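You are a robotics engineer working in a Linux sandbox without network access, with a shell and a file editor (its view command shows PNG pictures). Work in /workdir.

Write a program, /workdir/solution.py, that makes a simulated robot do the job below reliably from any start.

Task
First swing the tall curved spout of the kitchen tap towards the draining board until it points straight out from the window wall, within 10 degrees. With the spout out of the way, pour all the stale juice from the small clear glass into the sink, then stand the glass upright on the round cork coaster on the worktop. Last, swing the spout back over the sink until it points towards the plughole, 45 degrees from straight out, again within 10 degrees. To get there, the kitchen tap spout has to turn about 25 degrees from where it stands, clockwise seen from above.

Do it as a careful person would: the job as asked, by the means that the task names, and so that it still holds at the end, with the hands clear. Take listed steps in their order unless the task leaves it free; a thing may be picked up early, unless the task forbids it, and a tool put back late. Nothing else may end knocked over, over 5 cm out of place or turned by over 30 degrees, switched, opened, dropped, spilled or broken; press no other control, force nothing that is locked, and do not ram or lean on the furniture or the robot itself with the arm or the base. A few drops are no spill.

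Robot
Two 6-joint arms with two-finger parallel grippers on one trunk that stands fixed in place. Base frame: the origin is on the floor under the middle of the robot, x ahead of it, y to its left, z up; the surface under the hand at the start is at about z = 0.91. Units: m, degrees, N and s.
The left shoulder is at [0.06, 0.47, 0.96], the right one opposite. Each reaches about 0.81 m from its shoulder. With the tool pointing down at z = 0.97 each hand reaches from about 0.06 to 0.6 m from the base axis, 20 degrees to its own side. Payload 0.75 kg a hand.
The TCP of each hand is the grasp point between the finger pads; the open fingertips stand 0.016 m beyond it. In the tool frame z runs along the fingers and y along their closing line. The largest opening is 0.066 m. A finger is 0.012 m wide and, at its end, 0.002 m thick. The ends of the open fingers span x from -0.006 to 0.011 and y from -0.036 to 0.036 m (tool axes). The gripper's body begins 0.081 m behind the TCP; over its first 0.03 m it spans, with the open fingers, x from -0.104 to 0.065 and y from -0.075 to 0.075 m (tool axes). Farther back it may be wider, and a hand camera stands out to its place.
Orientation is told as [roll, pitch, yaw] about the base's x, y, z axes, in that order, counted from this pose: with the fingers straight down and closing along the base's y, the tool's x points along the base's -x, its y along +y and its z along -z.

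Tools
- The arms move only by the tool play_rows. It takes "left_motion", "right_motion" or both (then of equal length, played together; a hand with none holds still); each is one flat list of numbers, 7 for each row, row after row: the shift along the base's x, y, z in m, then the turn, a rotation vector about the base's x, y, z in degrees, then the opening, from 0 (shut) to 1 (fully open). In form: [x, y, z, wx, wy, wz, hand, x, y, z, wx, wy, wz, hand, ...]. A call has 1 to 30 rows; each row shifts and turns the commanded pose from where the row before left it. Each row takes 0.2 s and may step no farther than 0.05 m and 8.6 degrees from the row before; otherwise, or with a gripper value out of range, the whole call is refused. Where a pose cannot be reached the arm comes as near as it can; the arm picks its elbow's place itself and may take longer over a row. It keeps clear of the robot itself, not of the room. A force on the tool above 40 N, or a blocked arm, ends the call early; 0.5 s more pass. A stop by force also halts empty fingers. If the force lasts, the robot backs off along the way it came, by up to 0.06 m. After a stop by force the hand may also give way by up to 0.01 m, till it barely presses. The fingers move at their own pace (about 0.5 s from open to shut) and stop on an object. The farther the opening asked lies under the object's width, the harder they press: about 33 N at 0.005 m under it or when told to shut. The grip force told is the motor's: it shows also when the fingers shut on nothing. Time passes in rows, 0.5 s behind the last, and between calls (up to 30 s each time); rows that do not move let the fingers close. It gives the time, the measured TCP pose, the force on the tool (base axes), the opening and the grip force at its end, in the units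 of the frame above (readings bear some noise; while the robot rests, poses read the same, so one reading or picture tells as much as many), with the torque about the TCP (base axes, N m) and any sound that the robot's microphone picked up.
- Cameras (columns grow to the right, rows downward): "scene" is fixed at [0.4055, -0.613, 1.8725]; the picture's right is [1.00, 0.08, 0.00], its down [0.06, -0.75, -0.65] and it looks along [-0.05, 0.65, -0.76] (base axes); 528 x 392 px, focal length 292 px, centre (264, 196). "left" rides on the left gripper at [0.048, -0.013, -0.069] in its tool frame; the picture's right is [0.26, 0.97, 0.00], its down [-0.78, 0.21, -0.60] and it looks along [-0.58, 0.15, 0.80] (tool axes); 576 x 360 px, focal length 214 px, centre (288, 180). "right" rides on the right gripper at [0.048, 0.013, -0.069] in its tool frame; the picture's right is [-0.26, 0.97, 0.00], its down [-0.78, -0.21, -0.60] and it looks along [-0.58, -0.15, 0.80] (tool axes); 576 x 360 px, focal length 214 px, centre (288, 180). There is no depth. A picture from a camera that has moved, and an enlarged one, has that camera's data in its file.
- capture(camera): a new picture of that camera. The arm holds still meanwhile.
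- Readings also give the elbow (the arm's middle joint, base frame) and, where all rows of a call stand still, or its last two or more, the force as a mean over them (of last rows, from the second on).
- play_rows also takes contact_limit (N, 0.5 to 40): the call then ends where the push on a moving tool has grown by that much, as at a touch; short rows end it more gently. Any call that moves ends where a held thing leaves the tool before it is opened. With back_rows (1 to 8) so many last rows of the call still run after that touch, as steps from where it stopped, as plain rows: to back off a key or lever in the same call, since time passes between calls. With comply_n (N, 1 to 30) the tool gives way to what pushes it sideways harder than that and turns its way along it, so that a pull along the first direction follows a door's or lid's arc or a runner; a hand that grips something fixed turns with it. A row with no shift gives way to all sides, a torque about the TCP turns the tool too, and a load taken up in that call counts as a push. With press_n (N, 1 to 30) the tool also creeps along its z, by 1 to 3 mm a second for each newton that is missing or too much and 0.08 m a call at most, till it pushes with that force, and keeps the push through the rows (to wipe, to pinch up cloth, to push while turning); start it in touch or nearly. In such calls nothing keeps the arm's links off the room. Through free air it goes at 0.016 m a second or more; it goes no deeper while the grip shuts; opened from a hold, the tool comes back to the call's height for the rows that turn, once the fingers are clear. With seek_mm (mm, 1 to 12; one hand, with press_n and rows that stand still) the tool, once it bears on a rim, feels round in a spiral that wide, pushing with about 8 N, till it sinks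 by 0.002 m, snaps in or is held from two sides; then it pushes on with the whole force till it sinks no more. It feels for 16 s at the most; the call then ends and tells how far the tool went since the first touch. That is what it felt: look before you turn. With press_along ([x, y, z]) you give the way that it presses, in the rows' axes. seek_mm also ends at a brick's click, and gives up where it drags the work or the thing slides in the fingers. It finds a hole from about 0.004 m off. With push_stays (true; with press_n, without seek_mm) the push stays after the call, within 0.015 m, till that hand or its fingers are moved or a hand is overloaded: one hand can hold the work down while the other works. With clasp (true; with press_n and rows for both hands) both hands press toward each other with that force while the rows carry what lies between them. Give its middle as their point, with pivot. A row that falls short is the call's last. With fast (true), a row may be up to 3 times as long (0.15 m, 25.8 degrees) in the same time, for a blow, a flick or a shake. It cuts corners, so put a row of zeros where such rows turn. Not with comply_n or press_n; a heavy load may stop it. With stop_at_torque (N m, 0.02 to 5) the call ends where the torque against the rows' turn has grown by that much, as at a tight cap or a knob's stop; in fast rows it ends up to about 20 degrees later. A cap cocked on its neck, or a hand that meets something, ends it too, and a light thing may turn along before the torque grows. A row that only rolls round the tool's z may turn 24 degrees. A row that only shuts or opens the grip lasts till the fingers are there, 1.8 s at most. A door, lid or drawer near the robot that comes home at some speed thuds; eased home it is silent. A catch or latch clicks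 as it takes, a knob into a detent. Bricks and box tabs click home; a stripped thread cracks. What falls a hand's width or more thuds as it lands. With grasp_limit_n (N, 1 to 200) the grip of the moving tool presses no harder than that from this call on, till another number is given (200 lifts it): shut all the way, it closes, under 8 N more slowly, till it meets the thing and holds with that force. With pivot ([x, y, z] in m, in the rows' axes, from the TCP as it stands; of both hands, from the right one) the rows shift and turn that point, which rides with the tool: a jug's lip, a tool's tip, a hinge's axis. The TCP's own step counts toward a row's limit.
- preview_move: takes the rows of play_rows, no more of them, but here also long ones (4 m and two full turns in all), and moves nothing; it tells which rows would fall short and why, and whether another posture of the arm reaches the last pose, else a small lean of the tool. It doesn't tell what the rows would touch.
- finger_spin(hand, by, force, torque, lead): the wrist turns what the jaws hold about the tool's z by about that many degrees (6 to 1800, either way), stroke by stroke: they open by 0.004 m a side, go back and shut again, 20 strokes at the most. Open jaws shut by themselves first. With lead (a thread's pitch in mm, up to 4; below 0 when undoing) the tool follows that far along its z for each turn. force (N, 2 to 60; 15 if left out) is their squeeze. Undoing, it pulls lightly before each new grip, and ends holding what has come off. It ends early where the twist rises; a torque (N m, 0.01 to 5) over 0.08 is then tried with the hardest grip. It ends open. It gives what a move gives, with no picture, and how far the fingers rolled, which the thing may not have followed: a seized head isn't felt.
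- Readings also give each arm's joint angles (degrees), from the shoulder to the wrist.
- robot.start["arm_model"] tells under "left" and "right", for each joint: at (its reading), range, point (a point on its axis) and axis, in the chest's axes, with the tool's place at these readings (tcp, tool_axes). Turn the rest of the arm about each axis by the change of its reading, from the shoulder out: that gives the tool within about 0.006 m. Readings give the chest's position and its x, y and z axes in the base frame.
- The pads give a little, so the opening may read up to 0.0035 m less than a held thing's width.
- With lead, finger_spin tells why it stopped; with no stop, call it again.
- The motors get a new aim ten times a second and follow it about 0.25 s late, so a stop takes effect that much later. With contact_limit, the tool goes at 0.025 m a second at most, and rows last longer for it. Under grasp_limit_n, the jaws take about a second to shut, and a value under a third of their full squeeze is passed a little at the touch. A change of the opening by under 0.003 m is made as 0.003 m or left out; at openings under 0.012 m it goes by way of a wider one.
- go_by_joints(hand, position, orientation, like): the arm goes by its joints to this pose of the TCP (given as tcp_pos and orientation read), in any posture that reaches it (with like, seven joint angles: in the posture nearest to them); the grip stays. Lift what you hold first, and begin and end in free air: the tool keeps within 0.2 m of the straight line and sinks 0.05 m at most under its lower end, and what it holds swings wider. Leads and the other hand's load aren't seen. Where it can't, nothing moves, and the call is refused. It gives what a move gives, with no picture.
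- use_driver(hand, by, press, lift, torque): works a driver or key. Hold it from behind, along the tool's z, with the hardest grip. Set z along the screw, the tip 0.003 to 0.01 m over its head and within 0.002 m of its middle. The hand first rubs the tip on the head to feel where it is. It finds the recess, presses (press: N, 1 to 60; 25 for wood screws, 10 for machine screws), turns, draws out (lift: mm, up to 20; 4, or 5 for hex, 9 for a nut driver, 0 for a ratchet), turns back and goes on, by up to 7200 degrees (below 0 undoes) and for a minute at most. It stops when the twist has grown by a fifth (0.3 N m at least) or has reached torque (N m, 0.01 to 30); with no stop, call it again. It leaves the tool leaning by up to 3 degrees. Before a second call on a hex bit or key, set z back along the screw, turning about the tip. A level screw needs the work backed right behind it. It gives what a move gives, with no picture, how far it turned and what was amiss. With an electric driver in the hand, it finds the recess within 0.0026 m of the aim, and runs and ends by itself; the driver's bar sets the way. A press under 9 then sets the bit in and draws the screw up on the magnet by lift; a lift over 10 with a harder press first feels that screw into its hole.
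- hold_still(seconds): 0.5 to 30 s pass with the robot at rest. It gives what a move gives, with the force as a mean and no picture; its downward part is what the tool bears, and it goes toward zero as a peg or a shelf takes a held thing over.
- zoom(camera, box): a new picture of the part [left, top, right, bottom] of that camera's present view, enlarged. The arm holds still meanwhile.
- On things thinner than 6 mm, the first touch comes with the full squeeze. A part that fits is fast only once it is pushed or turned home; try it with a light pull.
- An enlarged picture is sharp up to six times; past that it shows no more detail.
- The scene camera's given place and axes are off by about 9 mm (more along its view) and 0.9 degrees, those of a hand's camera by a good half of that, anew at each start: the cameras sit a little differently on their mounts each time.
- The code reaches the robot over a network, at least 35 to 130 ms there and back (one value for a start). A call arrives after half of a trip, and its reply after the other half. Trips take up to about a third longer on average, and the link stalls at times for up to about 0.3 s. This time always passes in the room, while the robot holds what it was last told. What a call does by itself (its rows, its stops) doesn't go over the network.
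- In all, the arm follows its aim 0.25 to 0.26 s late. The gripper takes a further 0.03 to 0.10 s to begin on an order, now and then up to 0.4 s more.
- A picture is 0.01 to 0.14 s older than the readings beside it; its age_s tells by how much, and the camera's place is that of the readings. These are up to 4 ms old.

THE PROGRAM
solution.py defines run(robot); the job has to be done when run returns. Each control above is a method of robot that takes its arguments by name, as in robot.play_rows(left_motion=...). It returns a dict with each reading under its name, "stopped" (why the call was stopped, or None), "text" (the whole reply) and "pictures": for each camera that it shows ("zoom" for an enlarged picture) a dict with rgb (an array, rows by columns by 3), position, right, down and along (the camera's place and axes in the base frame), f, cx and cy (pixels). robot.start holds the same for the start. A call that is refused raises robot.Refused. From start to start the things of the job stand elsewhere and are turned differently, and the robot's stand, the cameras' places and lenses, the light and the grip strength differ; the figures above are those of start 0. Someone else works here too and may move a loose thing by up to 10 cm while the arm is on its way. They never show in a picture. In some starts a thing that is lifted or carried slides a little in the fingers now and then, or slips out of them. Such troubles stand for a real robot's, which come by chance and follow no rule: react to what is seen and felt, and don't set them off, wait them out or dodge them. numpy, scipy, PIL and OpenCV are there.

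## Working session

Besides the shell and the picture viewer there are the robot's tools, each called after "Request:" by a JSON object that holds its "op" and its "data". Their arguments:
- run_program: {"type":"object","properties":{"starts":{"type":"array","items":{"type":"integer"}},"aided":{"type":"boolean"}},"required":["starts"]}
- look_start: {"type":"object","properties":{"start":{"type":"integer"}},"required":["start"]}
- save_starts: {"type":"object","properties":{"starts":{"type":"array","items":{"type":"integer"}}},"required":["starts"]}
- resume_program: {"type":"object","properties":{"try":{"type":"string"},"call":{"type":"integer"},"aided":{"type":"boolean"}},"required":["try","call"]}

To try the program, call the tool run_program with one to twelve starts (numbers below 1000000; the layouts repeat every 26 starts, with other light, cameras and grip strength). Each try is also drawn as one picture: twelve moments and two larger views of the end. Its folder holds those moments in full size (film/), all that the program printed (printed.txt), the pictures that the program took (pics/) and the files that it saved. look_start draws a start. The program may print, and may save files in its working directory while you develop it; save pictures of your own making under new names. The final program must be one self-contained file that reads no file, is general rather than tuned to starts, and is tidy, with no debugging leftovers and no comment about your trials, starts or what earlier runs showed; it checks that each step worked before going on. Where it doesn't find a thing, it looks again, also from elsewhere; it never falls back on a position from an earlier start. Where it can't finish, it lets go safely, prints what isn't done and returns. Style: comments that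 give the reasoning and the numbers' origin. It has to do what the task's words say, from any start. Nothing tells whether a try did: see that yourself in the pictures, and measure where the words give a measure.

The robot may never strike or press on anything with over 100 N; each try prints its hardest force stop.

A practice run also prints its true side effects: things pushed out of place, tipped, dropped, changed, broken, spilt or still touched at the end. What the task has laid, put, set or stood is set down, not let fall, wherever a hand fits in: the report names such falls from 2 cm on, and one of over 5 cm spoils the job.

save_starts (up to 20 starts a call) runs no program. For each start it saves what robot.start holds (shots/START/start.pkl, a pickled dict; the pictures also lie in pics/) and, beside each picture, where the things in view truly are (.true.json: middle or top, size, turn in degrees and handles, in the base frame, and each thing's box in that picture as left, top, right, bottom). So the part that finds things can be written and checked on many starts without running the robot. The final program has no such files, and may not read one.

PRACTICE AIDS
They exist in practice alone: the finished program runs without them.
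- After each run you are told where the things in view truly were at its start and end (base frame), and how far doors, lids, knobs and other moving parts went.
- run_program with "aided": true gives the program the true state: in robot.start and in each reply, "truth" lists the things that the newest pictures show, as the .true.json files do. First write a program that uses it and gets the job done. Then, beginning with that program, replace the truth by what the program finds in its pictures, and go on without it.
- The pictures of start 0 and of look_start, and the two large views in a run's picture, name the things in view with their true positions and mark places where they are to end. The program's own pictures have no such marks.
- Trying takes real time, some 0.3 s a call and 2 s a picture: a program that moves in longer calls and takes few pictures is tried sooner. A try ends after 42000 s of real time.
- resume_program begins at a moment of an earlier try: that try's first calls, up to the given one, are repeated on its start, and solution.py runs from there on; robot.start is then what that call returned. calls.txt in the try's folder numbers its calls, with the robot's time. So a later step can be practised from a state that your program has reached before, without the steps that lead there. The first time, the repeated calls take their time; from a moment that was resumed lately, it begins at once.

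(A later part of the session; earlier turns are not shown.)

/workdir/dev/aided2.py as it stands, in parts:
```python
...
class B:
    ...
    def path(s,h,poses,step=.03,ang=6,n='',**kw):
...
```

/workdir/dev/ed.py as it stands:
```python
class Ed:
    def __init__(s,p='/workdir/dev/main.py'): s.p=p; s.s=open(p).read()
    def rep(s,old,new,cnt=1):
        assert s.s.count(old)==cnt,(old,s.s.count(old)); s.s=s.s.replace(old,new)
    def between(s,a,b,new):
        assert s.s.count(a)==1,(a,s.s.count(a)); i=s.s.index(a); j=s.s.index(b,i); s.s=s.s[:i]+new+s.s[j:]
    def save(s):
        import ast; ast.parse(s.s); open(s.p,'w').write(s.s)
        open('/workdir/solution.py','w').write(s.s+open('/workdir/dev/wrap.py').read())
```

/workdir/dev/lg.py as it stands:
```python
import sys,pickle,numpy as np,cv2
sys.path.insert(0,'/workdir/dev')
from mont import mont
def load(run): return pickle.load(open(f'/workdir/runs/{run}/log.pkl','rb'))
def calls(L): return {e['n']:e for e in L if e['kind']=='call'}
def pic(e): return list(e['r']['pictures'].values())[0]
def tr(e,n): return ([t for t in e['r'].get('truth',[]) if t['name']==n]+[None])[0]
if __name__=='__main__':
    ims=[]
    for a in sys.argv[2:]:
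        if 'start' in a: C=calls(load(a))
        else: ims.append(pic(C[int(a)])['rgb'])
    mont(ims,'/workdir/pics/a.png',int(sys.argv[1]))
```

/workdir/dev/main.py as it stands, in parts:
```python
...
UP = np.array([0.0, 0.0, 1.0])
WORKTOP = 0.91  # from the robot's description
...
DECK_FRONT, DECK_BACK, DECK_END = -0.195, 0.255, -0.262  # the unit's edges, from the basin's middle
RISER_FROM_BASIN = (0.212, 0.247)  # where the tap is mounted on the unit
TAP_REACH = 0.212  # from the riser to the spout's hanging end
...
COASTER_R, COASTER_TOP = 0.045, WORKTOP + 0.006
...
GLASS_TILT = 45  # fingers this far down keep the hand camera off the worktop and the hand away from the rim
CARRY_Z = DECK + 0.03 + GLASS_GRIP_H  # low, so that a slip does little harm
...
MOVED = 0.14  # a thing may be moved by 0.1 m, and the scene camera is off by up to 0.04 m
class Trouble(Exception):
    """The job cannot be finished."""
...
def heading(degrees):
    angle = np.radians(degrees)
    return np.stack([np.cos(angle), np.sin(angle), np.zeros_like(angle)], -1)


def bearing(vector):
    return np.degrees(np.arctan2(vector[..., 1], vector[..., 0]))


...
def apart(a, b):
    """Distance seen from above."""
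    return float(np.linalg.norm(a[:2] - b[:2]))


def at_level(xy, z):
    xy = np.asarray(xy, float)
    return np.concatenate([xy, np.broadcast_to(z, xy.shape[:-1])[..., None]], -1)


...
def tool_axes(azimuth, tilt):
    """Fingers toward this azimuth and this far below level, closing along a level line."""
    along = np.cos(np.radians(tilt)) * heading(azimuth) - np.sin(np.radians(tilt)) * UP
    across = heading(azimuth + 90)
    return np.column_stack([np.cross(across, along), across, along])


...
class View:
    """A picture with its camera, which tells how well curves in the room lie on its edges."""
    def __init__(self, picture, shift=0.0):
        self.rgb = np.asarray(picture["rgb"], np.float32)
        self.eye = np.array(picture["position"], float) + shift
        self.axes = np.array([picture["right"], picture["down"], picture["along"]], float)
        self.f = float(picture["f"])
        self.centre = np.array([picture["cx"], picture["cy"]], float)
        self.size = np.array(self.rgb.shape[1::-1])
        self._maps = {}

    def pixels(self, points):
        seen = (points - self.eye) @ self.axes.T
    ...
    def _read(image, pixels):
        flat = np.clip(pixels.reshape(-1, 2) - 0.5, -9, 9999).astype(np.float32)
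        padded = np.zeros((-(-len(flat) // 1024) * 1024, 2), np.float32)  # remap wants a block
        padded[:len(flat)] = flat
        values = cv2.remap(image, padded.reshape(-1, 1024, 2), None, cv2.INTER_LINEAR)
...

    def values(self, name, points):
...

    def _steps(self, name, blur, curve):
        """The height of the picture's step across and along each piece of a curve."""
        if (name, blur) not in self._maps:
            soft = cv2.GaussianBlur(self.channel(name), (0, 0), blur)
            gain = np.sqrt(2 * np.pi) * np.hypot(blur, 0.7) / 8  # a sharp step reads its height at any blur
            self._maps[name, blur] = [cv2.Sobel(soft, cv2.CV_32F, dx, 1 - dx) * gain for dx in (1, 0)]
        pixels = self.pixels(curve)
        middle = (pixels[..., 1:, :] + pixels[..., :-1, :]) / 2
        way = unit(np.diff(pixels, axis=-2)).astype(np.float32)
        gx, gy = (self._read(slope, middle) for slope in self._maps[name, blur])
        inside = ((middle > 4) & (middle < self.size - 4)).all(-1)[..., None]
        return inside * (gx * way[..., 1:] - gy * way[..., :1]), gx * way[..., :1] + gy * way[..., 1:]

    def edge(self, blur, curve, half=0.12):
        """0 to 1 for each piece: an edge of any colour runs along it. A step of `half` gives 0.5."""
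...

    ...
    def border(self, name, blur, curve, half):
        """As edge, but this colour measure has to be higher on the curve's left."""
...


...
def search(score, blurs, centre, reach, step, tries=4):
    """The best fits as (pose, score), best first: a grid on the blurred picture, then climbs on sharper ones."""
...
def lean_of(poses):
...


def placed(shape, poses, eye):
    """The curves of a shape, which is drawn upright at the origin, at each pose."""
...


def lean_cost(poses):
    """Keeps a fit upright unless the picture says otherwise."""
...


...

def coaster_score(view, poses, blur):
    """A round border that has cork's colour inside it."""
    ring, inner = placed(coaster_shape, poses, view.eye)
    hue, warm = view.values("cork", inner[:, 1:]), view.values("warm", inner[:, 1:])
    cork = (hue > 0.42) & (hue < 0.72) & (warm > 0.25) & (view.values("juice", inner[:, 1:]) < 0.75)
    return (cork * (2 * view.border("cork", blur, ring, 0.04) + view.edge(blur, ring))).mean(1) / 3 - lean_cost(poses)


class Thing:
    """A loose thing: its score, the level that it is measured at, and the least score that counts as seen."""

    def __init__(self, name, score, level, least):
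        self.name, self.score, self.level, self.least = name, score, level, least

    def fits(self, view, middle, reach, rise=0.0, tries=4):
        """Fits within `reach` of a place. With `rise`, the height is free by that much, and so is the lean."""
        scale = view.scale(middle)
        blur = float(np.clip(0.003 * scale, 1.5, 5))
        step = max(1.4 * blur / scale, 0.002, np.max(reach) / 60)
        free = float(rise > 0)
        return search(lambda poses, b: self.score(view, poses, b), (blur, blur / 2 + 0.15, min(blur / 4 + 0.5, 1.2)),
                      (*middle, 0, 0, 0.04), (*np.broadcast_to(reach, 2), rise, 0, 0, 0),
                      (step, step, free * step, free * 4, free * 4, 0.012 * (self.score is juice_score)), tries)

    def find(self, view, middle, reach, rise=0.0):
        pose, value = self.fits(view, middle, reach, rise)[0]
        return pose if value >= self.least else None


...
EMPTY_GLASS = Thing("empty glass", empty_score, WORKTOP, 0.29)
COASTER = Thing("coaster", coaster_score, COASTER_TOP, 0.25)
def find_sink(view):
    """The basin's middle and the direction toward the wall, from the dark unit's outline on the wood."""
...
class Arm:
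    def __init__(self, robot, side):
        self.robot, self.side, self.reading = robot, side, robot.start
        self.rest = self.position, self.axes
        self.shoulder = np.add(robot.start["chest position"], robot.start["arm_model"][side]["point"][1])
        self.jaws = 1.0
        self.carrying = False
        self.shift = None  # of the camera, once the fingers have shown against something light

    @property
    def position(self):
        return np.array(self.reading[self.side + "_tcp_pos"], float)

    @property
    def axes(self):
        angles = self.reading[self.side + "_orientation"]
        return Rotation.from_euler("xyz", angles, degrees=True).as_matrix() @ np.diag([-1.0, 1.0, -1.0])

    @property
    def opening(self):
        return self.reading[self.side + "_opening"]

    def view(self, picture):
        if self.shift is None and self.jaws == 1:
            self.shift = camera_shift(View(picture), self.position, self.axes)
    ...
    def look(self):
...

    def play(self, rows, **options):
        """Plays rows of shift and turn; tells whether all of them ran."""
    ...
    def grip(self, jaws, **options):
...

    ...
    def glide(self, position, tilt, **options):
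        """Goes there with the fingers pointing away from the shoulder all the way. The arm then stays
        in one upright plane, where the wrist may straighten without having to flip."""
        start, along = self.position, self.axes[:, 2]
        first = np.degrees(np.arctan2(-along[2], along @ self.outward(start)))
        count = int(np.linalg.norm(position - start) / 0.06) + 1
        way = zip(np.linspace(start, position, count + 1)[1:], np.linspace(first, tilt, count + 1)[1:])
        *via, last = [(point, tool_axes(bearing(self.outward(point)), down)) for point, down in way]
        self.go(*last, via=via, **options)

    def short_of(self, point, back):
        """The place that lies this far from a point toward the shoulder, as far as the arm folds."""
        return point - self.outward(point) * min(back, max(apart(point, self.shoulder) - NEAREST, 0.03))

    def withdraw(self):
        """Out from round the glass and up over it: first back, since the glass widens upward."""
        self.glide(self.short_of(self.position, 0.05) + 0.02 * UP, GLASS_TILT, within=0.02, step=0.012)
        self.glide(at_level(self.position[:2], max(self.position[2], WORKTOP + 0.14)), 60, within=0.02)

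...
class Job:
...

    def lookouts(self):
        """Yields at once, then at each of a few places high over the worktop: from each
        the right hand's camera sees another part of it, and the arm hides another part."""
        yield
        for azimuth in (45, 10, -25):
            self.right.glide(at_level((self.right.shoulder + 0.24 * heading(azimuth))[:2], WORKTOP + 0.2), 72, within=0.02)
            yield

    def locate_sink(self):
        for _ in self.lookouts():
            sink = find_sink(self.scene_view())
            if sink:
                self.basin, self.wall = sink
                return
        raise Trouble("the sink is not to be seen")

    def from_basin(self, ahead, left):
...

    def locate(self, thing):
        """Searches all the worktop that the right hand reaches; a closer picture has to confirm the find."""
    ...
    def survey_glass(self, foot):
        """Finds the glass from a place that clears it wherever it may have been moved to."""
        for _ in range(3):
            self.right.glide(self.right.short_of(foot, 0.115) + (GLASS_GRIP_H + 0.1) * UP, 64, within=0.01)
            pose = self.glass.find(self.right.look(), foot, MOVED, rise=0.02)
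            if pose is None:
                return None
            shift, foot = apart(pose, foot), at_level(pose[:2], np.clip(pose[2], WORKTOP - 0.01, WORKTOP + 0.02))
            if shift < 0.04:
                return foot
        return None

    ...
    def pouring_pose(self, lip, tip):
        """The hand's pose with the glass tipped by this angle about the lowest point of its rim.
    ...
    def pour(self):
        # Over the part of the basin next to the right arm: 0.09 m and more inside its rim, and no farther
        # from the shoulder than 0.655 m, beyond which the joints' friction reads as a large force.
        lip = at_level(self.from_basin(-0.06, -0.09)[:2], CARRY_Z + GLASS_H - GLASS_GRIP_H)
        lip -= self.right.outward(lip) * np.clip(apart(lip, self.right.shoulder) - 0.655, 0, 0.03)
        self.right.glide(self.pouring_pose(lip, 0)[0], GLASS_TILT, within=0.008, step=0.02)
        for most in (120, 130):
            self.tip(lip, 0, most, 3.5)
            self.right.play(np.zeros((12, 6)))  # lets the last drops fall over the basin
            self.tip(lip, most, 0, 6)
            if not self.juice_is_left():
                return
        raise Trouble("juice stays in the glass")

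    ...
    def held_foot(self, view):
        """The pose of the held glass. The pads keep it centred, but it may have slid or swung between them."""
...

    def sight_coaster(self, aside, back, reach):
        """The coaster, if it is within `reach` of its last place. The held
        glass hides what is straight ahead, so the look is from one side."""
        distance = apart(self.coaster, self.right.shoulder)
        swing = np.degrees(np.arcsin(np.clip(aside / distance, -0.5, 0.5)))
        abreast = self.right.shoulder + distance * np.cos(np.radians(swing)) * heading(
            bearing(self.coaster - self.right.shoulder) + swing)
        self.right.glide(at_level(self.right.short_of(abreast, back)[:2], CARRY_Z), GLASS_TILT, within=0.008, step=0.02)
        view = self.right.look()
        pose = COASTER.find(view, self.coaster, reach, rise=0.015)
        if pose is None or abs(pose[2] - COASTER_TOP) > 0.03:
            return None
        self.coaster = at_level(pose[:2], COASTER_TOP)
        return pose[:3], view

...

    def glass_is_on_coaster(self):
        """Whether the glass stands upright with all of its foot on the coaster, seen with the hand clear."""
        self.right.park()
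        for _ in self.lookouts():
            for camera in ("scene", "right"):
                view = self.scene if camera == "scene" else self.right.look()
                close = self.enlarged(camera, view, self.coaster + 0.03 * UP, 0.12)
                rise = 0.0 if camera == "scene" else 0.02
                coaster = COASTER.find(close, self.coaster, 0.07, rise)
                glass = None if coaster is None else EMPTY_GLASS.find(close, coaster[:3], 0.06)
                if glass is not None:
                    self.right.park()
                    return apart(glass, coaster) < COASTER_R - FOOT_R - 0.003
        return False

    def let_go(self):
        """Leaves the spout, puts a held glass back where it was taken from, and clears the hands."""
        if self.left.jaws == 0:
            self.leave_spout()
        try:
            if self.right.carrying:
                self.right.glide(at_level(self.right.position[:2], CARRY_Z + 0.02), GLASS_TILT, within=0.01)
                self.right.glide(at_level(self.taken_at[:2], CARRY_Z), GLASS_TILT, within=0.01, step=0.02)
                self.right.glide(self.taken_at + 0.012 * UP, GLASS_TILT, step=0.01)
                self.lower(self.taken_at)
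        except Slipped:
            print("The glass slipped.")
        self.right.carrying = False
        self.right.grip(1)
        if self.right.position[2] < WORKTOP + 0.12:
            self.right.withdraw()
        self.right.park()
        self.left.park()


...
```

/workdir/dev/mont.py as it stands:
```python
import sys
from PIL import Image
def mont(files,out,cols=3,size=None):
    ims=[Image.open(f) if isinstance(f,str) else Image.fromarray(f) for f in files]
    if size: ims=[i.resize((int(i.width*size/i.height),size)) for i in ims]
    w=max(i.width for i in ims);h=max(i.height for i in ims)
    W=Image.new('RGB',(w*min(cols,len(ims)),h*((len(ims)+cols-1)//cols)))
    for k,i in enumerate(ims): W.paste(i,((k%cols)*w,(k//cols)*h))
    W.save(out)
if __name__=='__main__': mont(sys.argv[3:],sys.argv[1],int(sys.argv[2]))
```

View /workdir/pics/a.png

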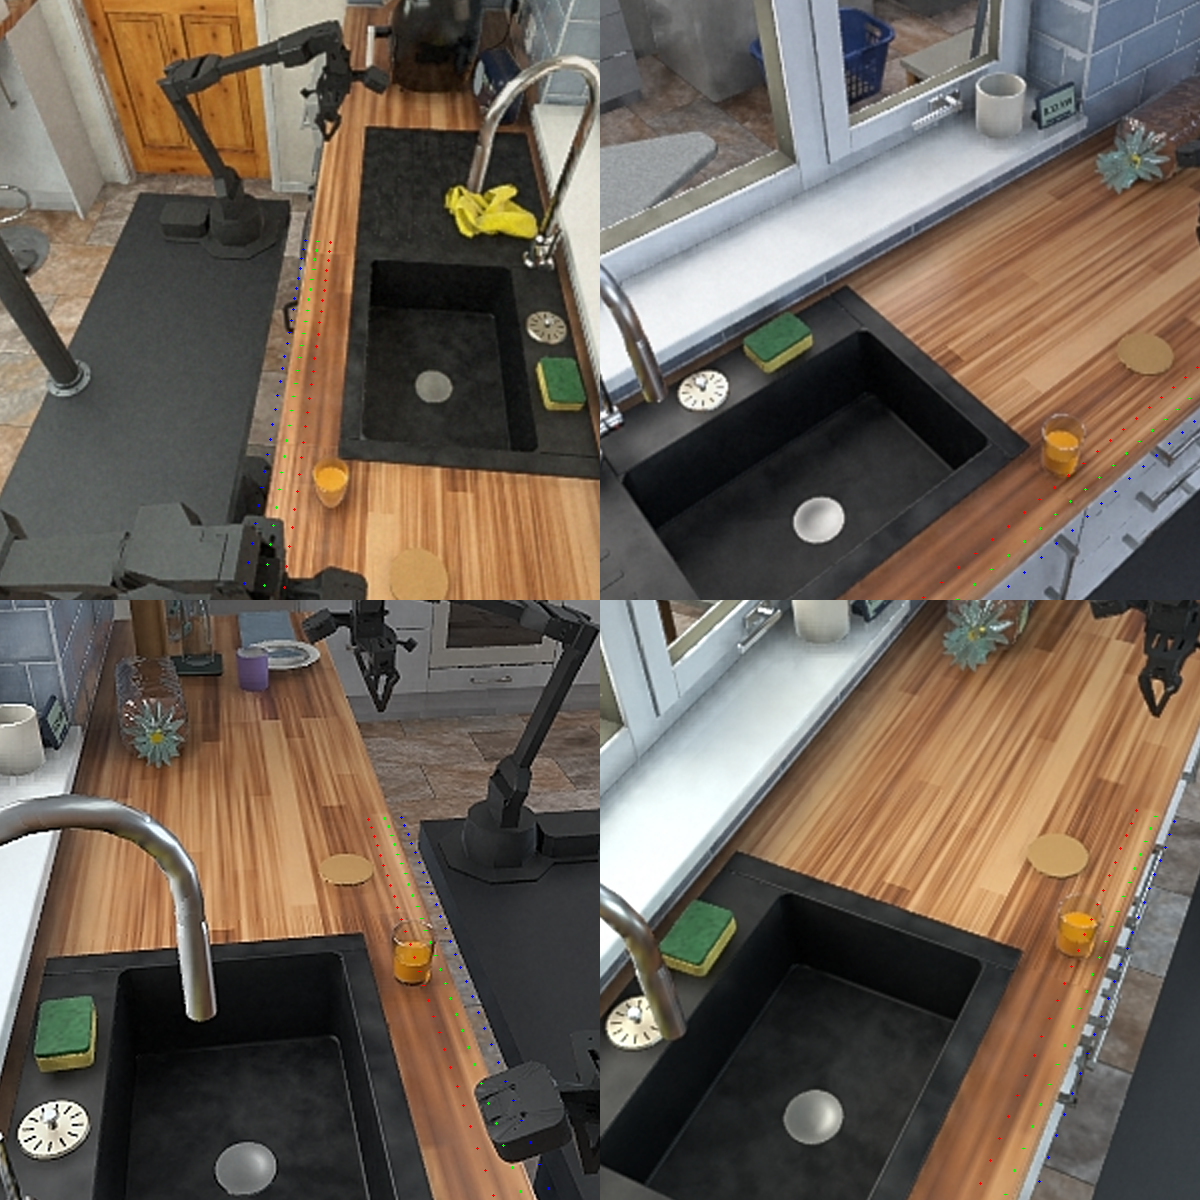

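```bash
cd /workdir && cp dev/main.py dev/main_009.py && python - <<'E'
import sys; sys.path.insert(0,'dev')
from ed import Ed
e=Ed()
e.rep('''RISER_FROM_BASIN =''','''WORKTOP_FRONT = -0.31  # the worktop's edge, from the basin's middle
RISER_FROM_BASIN =''')
e.rep('''        self._maps = {}

''','''        self.clear = np.ones(self.rgb.shape[:2], np.float32)  # 0 where something held is in the way
        self._maps = {}

''')
e.rep('''    def _steps(self, name, blur, curve):''','''    def cover(self, points):
        """Marks the outline of these points, and 6 px round it, as hidden."""
        hull = cv2.convexHull(np.round(self.pixels(points)).astype(np.int32))
        cv2.fillConvexPoly(self.clear, hull, 0)
        cv2.polylines(self.clear, [hull], True, 0, 12)

    def shows(self, curve):
        """For each piece: 1 where it is in the picture and not hidden."""
        pixels = self.pixels((curve[..., 1:, :] + curve[..., :-1, :]) / 2)
        return ((pixels > 4) & (pixels < self.size - 4)).all(-1) * self._read(self.clear, pixels)[..., 0]

    def _steps(self, name, blur, curve):''')
e.between('''def coaster_score(''','''class Thing:''','''def coaster_score(view, poses, blur):
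    """A round border that has cork's colour inside it. Up to a third of it may be out of sight at no cost."""
    ring, inner = placed(coaster_shape, poses, view.eye)
    hue, warm = view.values("cork", inner[:, 1:]), view.values("warm", inner[:, 1:])
    cork = (hue > 0.42) & (hue < 0.72) & (warm > 0.25) & (view.values("juice", inner[:, 1:]) < 0.75)
    pieces, shown = cork * (2 * view.border("cork", blur, ring, 0.04) + view.edge(blur, ring)) / 3, view.shows(ring)
    return (shown * pieces).mean(1) / np.maximum(shown.mean(1), 2 / 3) - lean_cost(poses)


''')
e.rep('''    @property
    def opening(self):''','''    @property
    def tilt(self):
        """How far below level the fingers point."""
        along = self.axes[:, 2]
        return float(np.degrees(np.arctan2(-along[2], along @ self.outward(self.position))))

    @property
    def opening(self):''')
e.rep('''        start, along = self.position, self.axes[:, 2]
        first = np.degrees(np.arctan2(-along[2], along @ self.outward(start)))
        count = int(np.linalg.norm(position - start) / 0.06) + 1
        way = zip(np.linspace(start, position, count + 1)[1:], np.linspace(first, tilt, count + 1)[1:])
''','''        count = int(np.linalg.norm(position - self.position) / 0.06) + 1
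        way = zip(np.linspace(self.position, position, count + 1)[1:], np.linspace(self.tilt, tilt, count + 1)[1:])
''')
e.rep('''    def short_of(self, point, back):''','''    def carry(self, place, tilt):
        """Carries the glass slowly, so that it does not slop. The arm sags by 0.02 m more
        stretched out than folded, so its height is put right every 0.1 m."""
        legs = int(apart(place, self.position) / 0.1) + 1
        for point in np.linspace(self.position[:2], place[:2], legs + 1)[1:-1]:
            self.glide(at_level(point, CARRY_Z), self.tilt, step=0.012, tries=1)
        self.glide(at_level(place[:2], CARRY_Z), tilt, within=0.008, step=0.012)

    def short_of(self, point, back):''')
e.rep('''        """Out from round the glass and up over it: first back, since the glass widens upward."""
        self.glide(self.short_of(self.position, 0.05) + 0.02 * UP, GLASS_TILT, within=0.02, step=0.012)
''','''        """Out from round the glass, back along the fingers since the glass widens upward; then up over it."""
        self.glide(self.short_of(self.position, 0.05) + 0.05 * UP, self.tilt, within=0.02, step=0.012)
''')
e.rep('''        self.right.glide(self.pouring_pose(lip, 0)[0], GLASS_TILT, within=0.008, step=0.02)
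''','''        self.right.carry(self.pouring_pose(lip, 0)[0], GLASS_TILT)
''')
e.between('''    def sight_coaster(''','''    def glass_is_on_coaster(''','''    def beside_coaster(self, side):
        """Where to hold the glass for a look at the coaster: to one side of it, since
        the glass hides what is straight ahead, and short of it, but well on the worktop."""
        toward = self.coaster - self.right.shoulder
        swing = side * np.arcsin(min(0.075 / apart(self.coaster, self.right.shoulder), 0.5))
        outward = heading(bearing(toward) + np.degrees(swing))
        place = self.right.short_of(self.coaster + np.cross(UP, outward) * side * 0.075, 0.055)
        overhang = (self.from_basin(WORKTOP_FRONT + 0.03, 0) - place) @ heading(self.wall)
        return place + outward * np.clip(overhang / (outward @ heading(self.wall)), 0, 0.035)

    def stand_on_coaster(self):
        """Looks until the coaster shows where the look before put it, which leaves little way to go blind."""
        for side in (1, 1, 1, 1, -1, -1, 1, 1):
            self.right.carry(self.beside_coaster(side), GLASS_TILT)
            view = self.right.look()
            glass = self.held_foot(view)
            view.cover(np.hstack(placed(empty_shape, glass[None], view.eye))[0])
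            pose = COASTER.find(view, self.coaster, MOVED, rise=0.015)
            if pose is None or abs(pose[2] - COASTER_TOP) > 0.03:
                self.coaster = self.locate(COASTER)
                continue
            shift, self.coaster = apart(pose, self.coaster), at_level(pose[:2], COASTER_TOP)
            if shift < 0.02:
                self.set_down(self.coaster, glass)
                return
        raise Trouble("the coaster does not show beside the glass")

    def set_down(self, spot, glass):
        """Sets the glass, now at this pose, upright on a spot, lets go and backs away."""
        axes = self.right.axes
        swung = glass[3:5] @ axes[:2, 1]  # about the line between the pads
        tilt = GLASS_TILT - float(np.clip(swung, -20, 6)) * (abs(swung) > 6)
        to_foot = (glass[:3] - self.right.position) @ axes
        down = spot - tool_axes(bearing(self.right.outward(spot)), tilt) @ to_foot
        self.right.carry(down, tilt)
        self.lower(down)
        self.right.carrying = False
        self.right.grip(1)
        self.right.withdraw()

    def lower(self, down):
        """Lowers until the glass stands. Friction hides so light a touch in the force, but the hand
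        stops following its command. Friction stops it too, for up to 0.02 m of command, while it
        turns round; so a short lag counts only within 0.012 m of the expected height."""
        lag = 0.0
        for _ in range(24):
            before = self.right.position
            if not self.right.play([np.r_[(down - before)[:2] / 2 * (lag < 0.003), -0.002, 0, 0, 0]] * 2):
                return  # after a stop by force the hand gives way by itself
            height = self.right.position[2]
            sunk = before[2] - height
            lag = 0.0 if sunk > 0.003 else lag + 0.004 - sunk
            if lag > (0.0055 if height < down[2] + 0.012 else 0.022):
                break
        self.right.play([(0, 0, lag / 2 + 0.003, 0, 0, 0)] * 2)  # or the hand would drop as it opens

''')
e.rep('''                self.right.glide(at_level(self.right.position[:2], CARRY_Z + 0.02), GLASS_TILT, within=0.01)
                self.right.glide(at_level(self.taken_at[:2], CARRY_Z), GLASS_TILT, within=0.01, step=0.02)
                self.right.glide(self.taken_at + 0.012 * UP, GLASS_TILT, step=0.01)
''','''                self.right.carry(self.right.position, GLASS_TILT)
                self.right.carry(self.taken_at, GLASS_TILT)
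''')
e.save()
E
cat > dev/t41.py <<'E'
import sys; sys.path.insert(0,'/workdir/dev')
from main import *
import lg,data,types
from mont import mont
def view_at(L,i):
    sh=None
    for e in L[:i+2]:
        if e['kind']=='fit' and e['who'].endswith('camera_shift') and 'spout' not in e['who'] and e['fits'][0][1]>0.4 and sh is None: sh=e['fits'][0][0]
    st=[e for e in L[:i] if e['kind']=='call' and 'right_tcp_pos' in e['r']][-1]
    pos,ax=data.pose(st['r'],'right')
    return View(lg.pic(L[i]),0.0 if sh is None else ax@sh),pos,ax
if __name__=='__main__':
  ims=[]
  for run in sys.argv[1:]:
    L=lg.load(run)
    for i,e in enumerate(L):
        if e['kind']=='call' and e['name']=='capture' and e['kw']['camera']=='right' and 'stand_on_coaster' in e['who'] and 'locate' not in e['who']:
            v,pos,ax=view_at(L,i); t=lg.tr(e,'coaster')
            if t is None: print(run,e['n'],'no truth'); continue
            c=at_level(t['centre'][:2],COASTER_TOP)
            job=types.SimpleNamespace(right=types.SimpleNamespace(position=pos,axes=ax,tilt=45),glass=EMPTY_GLASS)
            g=Job.held_foot(job,v); v.cover(np.hstack(placed(empty_shape,g[None],v.eye))[0])
            fits=COASTER.fits(v,c+(0.013,-0.011,0),MOVED,rise=0.015); p,s=fits[0]
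            oth=max([x for q,x in fits if apart(q,p)>0.015]+[0])
            old=[x for x in L[i+1:i+3] if x['kind']=='fit' and 'held' not in x['who']][0]['fits'][0]
            G=lg.tr(e,'small glass'); off=np.array(G['centre'][:2])-pos[:2]
            print(run,e['n'],'f',int(v.f),'rel',((c-pos)@tool_axes(bearing(ax[:,2]),0)[:,[2,1]]*1000).round(),'err',((p[:3]-c)*1000).round(),p[3:5].round(),f'{s:.2f} ({oth:.2f})','old',((old[0][:3]-c)*1000).round(),f'{old[1]:.2f}','shown',v.shows(placed(coaster_shape,p[None],v.eye)[0]).mean().round(2),'goff',(off*1000).round())
            im=(v.rgb*(0.6+0.4*v.clear[...,None])).astype(np.uint8)
            for u in v.pixels(placed(coaster_shape,p[None],v.eye)[0][0]): cv2.circle(im,tuple(int(round(x)) for x in u),1,(255,0,0),-1)
            ims.append(cv2.resize(im,None,fx=0.6,fy=0.6,interpolation=cv2.INTER_AREA))
  mont(ims,'/workdir/pics/a.png',4)
E
python dev/t41.py 009_start2 009_start5 009_start9 009_start15 009_start21 009_start25
```

```text
009_start2 46 f 213 rel [ 91. -92.] err [ 36.  -1. -12.] [ 3. -6.] 0.69 (0.67) old [-0.  1.  4.] 0.55 shown 0.67 goff [ 1. -3.]
009_start2 49 f 213 rel [ 40. -55.] err [11. -1. -7.] [-1. -7.] 0.58 (0.57) old [1. 1. 1.] 0.41 shown 0.6 goff [ 0. -2.]
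009_start5 44 f 213 rel [  89. -119.] err [-5.  2.  4.] [-0. -0.] 0.62 (0.00) old [22. -6. -9.] 0.51 shown 0.7 goff [-1. -2.]
009_start5 47 f 213 rel [ 20. -41.] err [ 19. -10. -15.] [ 2. -4.] 0.29 (0.29) old [ 28. -17. -23.] 0.20 shown 0.45 goff [-1. -3.]
009_start5 49 f 213 rel [ 64. 102.] err [-2.  0.  1.] [-1. -2.] 0.62 (0.00) old [ 3.  1. -0.] 0.44 shown 0.68 goff [-2. -0.]
009_start5 51 f 213 rel [42. 58.] err [ 36.  28. -18.] [-6.  2.] 0.38 (0.33) old [ 36.  28. -18.] 0.30 shown 0.58 goff [-1. -1.]
009_start5 88 f 213 rel [  6. -84.] err [ 7. -2. -6.] [-0. -4.] 0.38 (0.37) old [21. -1. -7.] 0.33 shown 0.62 goff [-2. -2.]
009_start5 90 f 213 rel [ 20. -48.] err [ 21. -12. -16.] [ 3. -4.] 0.38 (0.34) old [-2.  1.  1.] 0.29 shown 0.58 goff [-2. -2.]
009_start9 48 f 213 rel [ 117. -101.] err [-1.  0. -3.] [ 2. -0.] 0.67 (0.67) old [ 3.  1. -5.] 0.50 shown 0.67 goff [-1.  0.]
009_start9 51 f 213 rel [ 37. -54.] err [ 1. -2. -2.] [ 1. -0.] 0.61 (0.00) old [ 6. -4. -9.] 0.47 shown 0.8 goff [-2.  3.]
009_start15 47 f 213 rel [ 97. -87.] err [ 14.  -6. -17.] [-1. -0.] 0.51 (0.50) old [ 20.  -9. -20.] 0.40 shown 0.62 goff [-8. -2.]
009_start15 50 f 213 rel [ 24. -39.] err [-4. -0. -2.] [2. 3.] 0.40 (0.00) old [-3. -1. -2.] 0.32 shown 0.54 goff [-9. -0.]
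009_start21 47 f 213 rel [  91. -101.] err [ 52.  -0. -15.] [ 2. -8.] 0.63 (0.62) old [-0.  4.  5.] 0.62 shown 0.65 goff [ 0. -9.]
009_start21 49 f 213 rel [ 40. -59.] err [ 38.  -1. -17.] [-1. -7.] 0.52 (0.52) old [-4.  6.  3.] 0.41 shown 0.6 goff [ 0. -8.]
009_start25 51 f 213 rel [100. -79.] err [ 42. -18. -26.] [-4. -8.] 0.63 (0.60) old [ 1. -8. -4.] 0.52 shown 0.6 goff [-3.  1.]
009_start25 54 f 213 rel [ 42. -47.] err [ 2. -3. -6.] [-2. -4.] 0.57 (0.47) old [-1. -1. -3.] 0.49 shown 0.6 goff [-1. -2.]
```

View /workdir/pics/a.png

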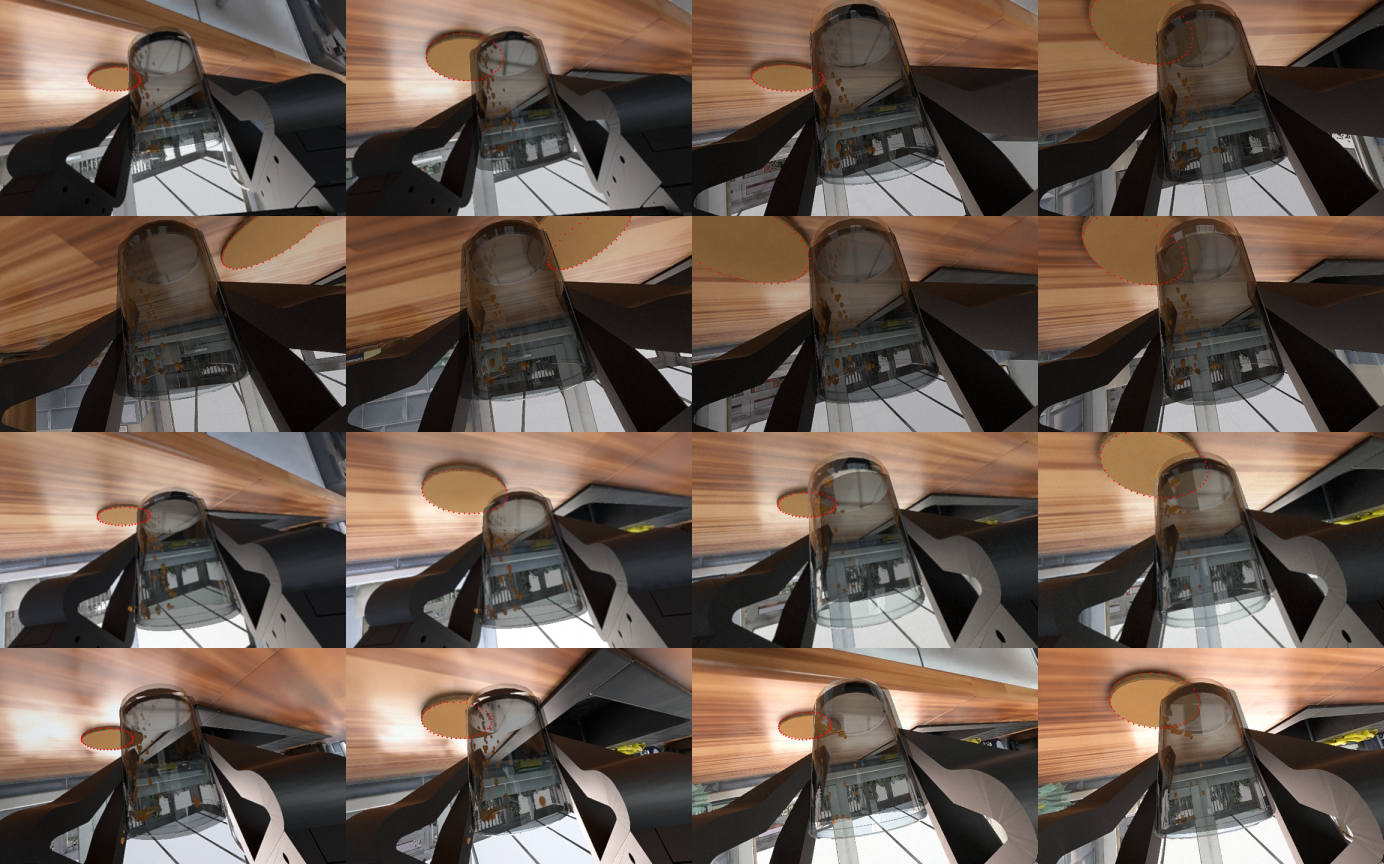

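```bash
cd /workdir && cat > dev/t42.py <<'E'
import sys; sys.path.insert(0,'/workdir/dev')
from main import *
import main,lg,data,types
from t41 import view_at
cases=[]
for run in sys.argv[1:]:
    L=lg.load(run)
    for i,e in enumerate(L):
        if e['kind']=='call' and e['name']=='capture' and e['kw']['camera']=='right' and 'stand_on_coaster' in e['who'] and 'locate' not in e['who']:
            v,pos,ax=view_at(L,i); t=lg.tr(e,'coaster')
            if t is None: continue
            c=at_level(t['centre'][:2],COASTER_TOP)
            job=types.SimpleNamespace(right=types.SimpleNamespace(position=pos,axes=ax,tilt=45),glass=EMPTY_GLASS)
            g=Job.held_foot(job,v); G=lg.tr(e,'small glass')
            gc=g[:3]+0.0375*lean_of(g)[:,2]
            cases.append((run[4:]+':'+str(e['n']),v,c,g,(gc-np.array(G['centre']))[:2],pos,ax))
def variant(mask,k,leank,floor=2/3):
    def sc(view,poses,blur):
        ring, inner = placed(coaster_shape, poses, view.eye)
        hue, warm = view.values("cork", inner[:, 1:]), view.values("warm", inner[:, 1:])
        cork = (hue > 0.42) & (hue < 0.72) & (warm > 0.25) & (view.values("juice", inner[:, 1:]) < 0.75)
        pieces, shown = cork * (2 * view.border("cork", blur, ring, 0.04) + view.edge(blur, ring)) / 3, view.shows(ring)
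        h=((view.eye-poses[:,:3])*lean_of(poses)[:,:,2]).sum(1)-(view.eye[2]-COASTER_TOP)
        return (shown * pieces).mean(1) / np.maximum(shown.mean(1), floor) - leank*lean_cost(poses)-k*(h/0.01)**2
    T=Thing('c',sc,COASTER_TOP,.25); out=[]; S=[]
    for name,v,c,g,goff,pos,ax in cases:
        v.clear[:]=1
        if mask:
            v.cover(np.hstack(placed(empty_shape,g[None],v.eye))[0]); v.clear[:]=1-mask*(1-v.clear)
        p,s=T.fits(v,c+(0.013,-0.011,0),0.05,rise=0.015)[0]
        out.append(np.linalg.norm((p[:2]-c[:2])-goff)*1000); S.append(s)
    print(f'mask{mask} k{k} lean{leank} fl{floor:.2f}',np.round(out).astype(int).tolist(),'mean',np.mean(out).round(1),'minS',min(S).__round__(2))
print([c[0] for c in cases])
for a in [(0,0,1,1),(0,.05,1,1),(1,.05,1),(1,.15,1),(1,.05,1,1),(.5,.05,1,1),(.5,.05,1,.8),(.5,.15,3,.8),(1,.05,3,.8)]: variant(*a)
E
python dev/t42.py 009_start2 009_start5 009_start9 009_start15 009_start21 009_start25
```

```text
['start2:46', 'start2:49', 'start5:44', 'start5:47', 'start5:49', 'start5:51', 'start5:88', 'start5:90', 'start9:48', 'start9:51', 'start15:47', 'start15:50', 'start21:47', 'start21:49', 'start25:51', 'start25:54']
mask0 k0 lean1 fl1.00 [2, 6, 23, 27, 13, 49, 4, 4, 1, 2, 18, 6, 3, 7, 9, 4] mean 11.2 minS 0.21
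mask0 k0.05 lean1 fl1.00 [3, 5, 3, 1, 5, 41, 5, 4, 1, 1, 15, 6, 3, 9, 10, 3] mean 7.3 minS 0.19
mask1 k0.05 lean1 fl0.67 [4, 6, 6, 7, 1, 64, 13, 5, 4, 1, 19, 6, 9, 7, 23, 6] mean 11.3 minS 0.29
mask1 k0.15 lean1 fl0.67 [4, 6, 6, 7, 1, 23, 6, 3, 4, 1, 19, 5, 3, 9, 22, 10] mean 8.0 minS 0.28
mask1 k0.05 lean1 fl1.00 [4, 7, 3, 6, 5, 47, 23, 5, 2, 0, 18, 4, 3, 9, 23, 11] mean 10.6 minS 0.19
mask0.5 k0.05 lean1 fl1.00 [3, 5, 3, 6, 5, 41, 22, 4, 1, 0, 18, 6, 3, 9, 10, 7] mean 9.0 minS 0.2
mask0.5 k0.05 lean1 fl0.80 [3, 5, 3, 6, 5, 41, 3, 4, 2, 1, 18, 6, 3, 9, 9, 6] mean 7.8 minS 0.24
mask0.5 k0.15 lean3 fl0.80 [5, 5, 3, 6, 5, 23, 6, 4, 3, 1, 19, 5, 3, 10, 9, 10] mean 7.2 minS 0.24
mask1 k0.05 lean3 fl0.80 [4, 5, 3, 6, 5, 36, 17, 3, 2, 1, 18, 4, 10, 9, 23, 11] mean 9.8 minS 0.24
```

```bash
cd /workdir && sed -i 's/^for a in \[.*/for a in [(0,.1,1,1),(0,.15,1,1),(0,.3,1,1),(0,.15,2,1),(0,.15,1,.8),(0,.15,.3,1)]: variant(*a)/; s/0.05,rise=0.015/MOVED,rise=0.015/' dev/t42.py && python dev/t42.py 009_start2 009_start5 009_start9 009_start15 009_start21 009_start25
```

```text
['start2:46', 'start2:49', 'start5:44', 'start5:47', 'start5:49', 'start5:51', 'start5:88', 'start5:90', 'start9:48', 'start9:51', 'start15:47', 'start15:50', 'start21:47', 'start21:49', 'start25:51', 'start25:54']
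mask0 k0.1 lean1 fl1.00 [3, 5, 3, 1, 11, 25, 5, 4, 1, 2, 17, 6, 3, 10, 10, 3] mean 6.8 minS 0.19
mask0 k0.15 lean1 fl1.00 [3, 5, 3, 6, 5, 25, 6, 4, 2, 1, 21, 5, 3, 10, 10, 3] mean 7.0 minS 0.2
mask0 k0.3 lean1 fl1.00 [3, 5, 3, 2, 5, 34, 6, 4, 1, 1, 21, 5, 3, 6, 10, 3] mean 7.0 minS 0.19
mask0 k0.15 lean2 fl1.00 [3, 5, 3, 6, 5, 31, 4, 4, 1, 1, 21, 6, 3, 9, 10, 3] mean 7.2 minS 0.2
mask0 k0.15 lean1 fl0.80 [3, 5, 3, 6, 5, 25, 5, 4, 2, 1, 21, 8, 3, 10, 10, 3] mean 7.1 minS 0.25
mask0 k0.15 lean0.3 fl1.00 [3, 5, 3, 6, 5, 25, 6, 4, 1, 1, 21, 5, 3, 10, 10, 3] mean 6.9 minS 0.2
```

```bash
cd /workdir && python - <<'E'
import sys; sys.path.insert(0,'dev')
from ed import Ed
e=Ed()
e.rep('''        self.clear = np.ones(self.rgb.shape[:2], np.float32)  # 0 where something held is in the way
''','')
e.between('''    def cover(self, points):''','''    def _steps(''','')
e.between('''def coaster_score(''','''class Thing:''','''def coaster_score(view, poses, blur):
    """A round border that has cork's colour inside it. Seen at a slant, a flat disc's outline tells little of its
    distance; but the camera's height over its plane is known to about 0.005 m, whatever the error of angle."""
    ring, inner = placed(coaster_shape, poses, view.eye)
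    hue, warm = view.values("cork", inner[:, 1:]), view.values("warm", inner[:, 1:])
    cork = (hue > 0.42) & (hue < 0.72) & (warm > 0.25) & (view.values("juice", inner[:, 1:]) < 0.75)
    outline = (cork * (2 * view.border("cork", blur, ring, 0.04) + view.edge(blur, ring))).mean(1) / 3
    height = ((view.eye - poses[:, :3]) * lean_of(poses)[..., 2]).sum(1)
    return outline - lean_cost(poses) - 0.025 * ((height - view.eye[2] + COASTER_TOP) / 0.005) ** 2


''')
e.between('''    def beside_coaster(''','''    def set_down(''','''    def beside_coaster(self, aside, back):
        """Where to hold the glass for a look at the coaster: to one side of it, since
        the glass blurs what is straight ahead, and short of it, but well on the worktop."""
        swing = np.arcsin(np.clip(aside / apart(self.coaster, self.right.shoulder), -0.5, 0.5))
        outward = heading(bearing(self.coaster - self.right.shoulder) + np.degrees(swing))
        place = self.right.short_of(self.coaster + aside * np.cross(UP, outward), back)
        overhang = (self.from_basin(WORKTOP_FRONT + 0.03, 0) - place) @ heading(self.wall)
        return place + outward * np.clip(overhang / (outward @ heading(self.wall)), 0, back - 0.02)

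    def stand_on_coaster(self):
        """Looks until the coaster shows close by where the look before put it, which leaves little way to go blind."""
        near = (0.07, 0.05)  # on the left: the camera is turned to the right, and has the whole coaster in view
        offset, farther = near, itertools.cycle([(0.1, 0.09), (-0.08, 0.11)])
        for _ in range(8):
            self.right.carry(self.beside_coaster(*offset), GLASS_TILT)
            view = self.right.look()
            pose = COASTER.find(view, self.coaster, MOVED, rise=0.015)
            if pose is None:
                self.coaster, offset = self.locate(COASTER), next(farther)
                continue
            shift, self.coaster = apart(pose, self.coaster), at_level(pose[:2], COASTER_TOP)
            if offset == near and shift < 0.018:
                self.set_down(self.coaster, self.held_foot(view))
                return
            offset = near
        raise Trouble("the coaster does not show beside the glass")

''')
e.between('''    def lookouts(self):''','''    def locate_sink(''','''    def lookouts(self):
        """Yields at once, then at each of a few places over the worktop: from each the right hand's
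        camera sees another part of it, and the arm hides another part. A held glass is kept low."""
        yield
        for azimuth in (45, 10, -25):
            if self.right.carrying:
                self.right.carry(self.right.shoulder + 0.26 / np.cos(np.radians(azimuth)) * heading(azimuth), GLASS_TILT)
            else:
                self.right.glide(at_level((self.right.shoulder + 0.24 * heading(azimuth))[:2], WORKTOP + 0.2), 72, within=0.02)
            yield

''')
# a wide search needs a clearer find
e.rep('''            pose = self.glass.find(self.right.look(), foot, MOVED, rise=0.02)
            if pose is None:
                return None
''','''            pose, value = self.glass.fits(self.right.look(), foot, MOVED, rise=0.02)[0]
            if value < 1.25 * self.glass.least:  # in so wide a search, wood grain scores higher too
                return None
''')
e.save()
E
grep -h -A1 'survey_glass/look' runs/00[789]*/log.txt | grep 'fit' | cut -c1-110
```

```text
     fit survey_glass/find/fits [0.3311, -0.1606, 0.8975, -2.5, 0.8286, 0.0453] 0.40 (0.40) 0.8s
     fit survey_glass/find/fits [0.3558, -0.223, 0.913, -0.1163, 0.5583, 0.0363] 0.46 (0.00) 0.8s
     fit survey_glass/find/fits [0.3307, -0.1607, 0.899, -1.7, -0.5542, 0.0468] 0.41 (0.38) 0.8s
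     fit survey_glass/find/fits [0.319, -0.0544, 0.9001, 1.5, 0.2289, 0.0445] 0.43 (0.00) 0.8s
     fit survey_glass/find/fits [0.3127, -0.1412, 0.8912, -2.7, -0.7878, 0.0407] 0.40 (0.38) 0.9s
     fit survey_glass/find/fits [0.2862, -0.113, 0.8961, 0.2102, 0.2751, 0.04] 0.49 (0.00) 0.7s
     fit survey_glass/find/fits [0.3189, -0.054, 0.9006, 0.9377, 0.7288, 0.0445] 0.43 (0.00) 0.8s
     fit survey_glass/find/fits [0.3165, -0.1407, 0.8981, 0.0, -0.2229, 0.047] 0.47 (0.00) 0.8s
     fit survey_glass/find/fits [0.3316, -0.2329, 0.9077, -1.1607, 0.7062, 0.0374] 0.45 (0.00) 0.8s
     fit survey_glass/find/fits [0.3123, -0.1418, 0.8912, -3.7, -0.009, 0.0392] 0.40 (0.00) 0.8s
     fit survey_glass/find/fits [0.4397, -0.3614, 0.914, 0.2784, -4.4, 0.04] 0.49 (0.40) 1.1s
     fit survey_glass/find/fits [0.3188, -0.1665, 0.8842, 0.9565, 2.7, 0.01] 0.43 (0.00) 0.9s
     fit survey_glass/find/fits [0.3208, -0.1695, 0.8802, 0.2717, 3.5, 0.013] 0.42 (0.00) 0.8s
     fit survey_glass/find/fits [0.3872, -0.3125, 0.9076, 4.1, -1.8, 0.04] 0.51 (0.00) 1.1s
     fit survey_glass/find/fits [0.4229, -0.3162, 0.9332, 1.7, 0.8845, 0.04] 0.31 (0.28) 1.0s
     fit survey_glass/find/fits [0.556, -0.3857, 0.9471, 1.8, 12.8, 0.04] 0.33 (0.33) 1.1s
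     fit survey_glass/find/fits [0.5975, -0.4489, 0.9514, 4.4, -0.0216, 0.04] 0.26 (0.26) 1.0s
```

```bash
cd /workdir && python - <<'E'
import sys; sys.path.insert(0,'dev')
from ed import Ed
e=Ed()
e.between('''def coaster_score(''','''def find_sink(''','''def coaster_score(view, poses, blur):
    """A round border that has cork's colour inside it."""
    ring, inner = placed(coaster_shape, poses, view.eye)
    hue, warm = view.values("cork", inner[:, 1:]), view.values("warm", inner[:, 1:])
    cork = (hue > 0.42) & (hue < 0.72) & (warm > 0.25) & (view.values("juice", inner[:, 1:]) < 0.75)
    return (cork * (2 * view.border("cork", blur, ring, 0.04) + view.edge(blur, ring))).mean(1) / 3 - lean_cost(poses)


class Thing:
    """A loose thing: its score, the level that it stands at and by how much
    that may be off, and the least score that counts as seen."""

    def __init__(self, name, score, level, doubt, least):
        self.name, self.score, self.level, self.doubt, self.least = name, score, level, doubt, least

    def fits(self, view, middle, reach, rise=0.0, tries=4):
        """Fits within `reach` of a place. With `rise`, the height is free by that much, and so is the lean."""
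        def score(poses, blur):
            # An outline tells little of distance, but an error of angle leaves the camera's height as it is.
            height = ((view.eye - poses[:, :3]) * lean_of(poses)[..., 2]).sum(1)
            return self.score(view, poses, blur) - 0.025 * ((height - view.eye[2] + self.level) / self.doubt) ** 2

        scale = view.scale(middle)
        blur = float(np.clip(0.003 * scale, 1.5, 5))
        step = max(1.4 * blur / scale, 0.002, np.max(reach) / 60)
        free = float(rise > 0)
        return search(score, (blur, blur / 2 + 0.15, min(blur / 4 + 0.5, 1.2)),
                      (*middle, 0, 0, 0.04), (*np.broadcast_to(reach, 2), rise, 0, 0, 0),
                      (step, step, free * step, free * 4, free * 4, 0.012 * (self.score is juice_score)), tries)

    def find(self, view, middle, reach, rise=0.0):
        pose, value = self.fits(view, middle, reach, rise)[0]
        return pose if value >= self.least else None


# The least scores lie between what a thing in view gives and what bare worktop gives.
FULL_GLASS = Thing("glass of juice", juice_score, WORKTOP, 0.012, 0.27)
EMPTY_GLASS = Thing("empty glass", empty_score, WORKTOP + 0.003, 0.012, 0.29)  # it may be on the coaster
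COASTER = Thing("coaster", coaster_score, COASTER_TOP, 0.005, 0.25)


''')
e.save()
E
cat > dev/t43.py <<'E'
import sys; sys.path.insert(0,'/workdir/dev')
from main import *
import lg
from t41 import view_at
R={}
for run in sys.argv[1:]:
    L=lg.load(run); full=True
    for i,e in enumerate(L):
        if e['kind']=='call' and 'pour' in e['who']: full=False
        if e['kind']=='call' and e['name']=='capture' and e['kw']['camera']=='right' and ('survey' in e['who'] or 'close_in' in e['who']):
            v,pos,ax=view_at(L,i); G=lg.tr(e,'small glass'); T=FULL_GLASS if full else EMPTY_GLASS
            if G is None: continue
            foot=at_level(G['centre'][:2],G['foot_top_z'][0] if G['tilt']<20 else WORKTOP); sv='survey' in e['who']
            row=[]
            for d in (9,0.012):
                T.doubt=d
                p,s=T.fits(v,foot+(0.005,-0.004,0),MOVED if sv else 0.015,rise=0.02 if sv else 0.012)[0]
                err=p[:3]+0.04*lean_of(p)[:,2]-foot-0.04*UP; row+=[*(err@tool_axes(bearing(ax[:,2]),0)[:,[2,1,0]]*(1000,1000,-1000)),s]
            dist=apart(pos,foot); key=('S' if sv else 'far' if dist>0.06 else 'near')+('F' if full else 'E')+('!' if G['tilt']>20 else '')
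            R.setdefault(key,[]).append(row)
for k,v in R.items():
    v=np.array(v); print(k,len(v))
    for a in (v[:,:4],v[:,4:]): print('   mean',a[:,:3].mean(0).round(1),'sd',a[:,:3].std(0).round(1),'score',a[:,3].min().round(2),a[:,3].max().round(2))
E
python dev/t43.py 009_start2 009_start5 009_start9 009_start15 009_start21 009_start25 008_start0 008_start1; sed -n 1,60p dev/t15.py
```

```text
SF 9
   mean [ 13.2  -1.4 -13. ] sd [8.1 6.1 9.8] score 0.38 0.49
   mean [ 13.2  -1.2 -12.3] sd [8.  6.4 8.6] score 0.4 0.49
farF 16
   mean [3.2 0.6 0.7] sd [2.4 5.4 4.2] score 0.47 0.55
   mean [2.9 0.7 1. ] sd [2.8 5.5 4.6] score 0.46 0.55
nearF 16
   mean [1.7 1.5 1.3] sd [1.9 6.2 3.1] score 0.44 0.54
   mean [1.5 1.4 1.4] sd [1.8 6.1 3.1] score 0.43 0.56
SE 2
   mean [ 1.2  2.5 -0.3] sd [4.7 4.2 4.1] score 0.49 0.52
   mean [-0.6  2.6  1.4] sd [2.2 4.5 2.8] score 0.49 0.51
farE 4
   mean [ 3.1 -0.4 -0.9] sd [2.1 1.4 2.9] score 0.54 0.64
   mean [1.1 0.  1.2] sd [1.2 1.7 2.2] score 0.52 0.63
nearE 4
   mean [ 1.1 -1.   0.6] sd [1.5 3.4 1.8] score 0.57 0.59
   mean [ 1.1 -1.   0.6] sd [1.3 3.3 1.6] score 0.56 0.59
SE! 3
   mean [ 81.6 -26.1 -15.8] sd [43.7 21.1  7.2] score 0.04 0.28
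   mean [ 73.8 -27.2  -2.6] sd [44.4 21.   1.1] score 0.04 0.26
import sys,time,json;sys.path.insert(0,'dev')
from data import *
from main import *
import kin
np.set_printoptions(suppress=True,linewidth=200,precision=1)
for s in range(40):
    st=pickle.load(open(f'shots/{s}/start.pkl','rb'));v=View(st['pictures']['scene'])
    T={t['name']:t for f in glob.glob(f'shots/{s}/pics/*.true.json') for t in (lambda j:j if isinstance(j,list) else j['things'])(json.load(open(f)))}
    out=[];t=time.time()
    k=find_sink(v);out.append(f'{(k[0][:2]-(.56,.098))*1000}')
    for th,n in ((COASTER,'coaster'),(FULL_GLASS,'small glass')):
        f=th.fits(v,at_level((.48,-.32),th.level),(.25,.45),tries=6)
        sec=max([x[1] for x in f if apart(x[0],f[0][0])>.04]+[0])
        out.append(f"{(f[0][0][:2]-T[n]['centre'][:2])*1000} {f[0][1]:.2f} {sec:.2f}")
    sp=find_spout(v,k[0]+(.212,.247,0));out.append(f'{None if sp is None else round(sp[1]-k[1],1)}')
    print(s,' | '.join(out),round(time.time()-t,1))
```

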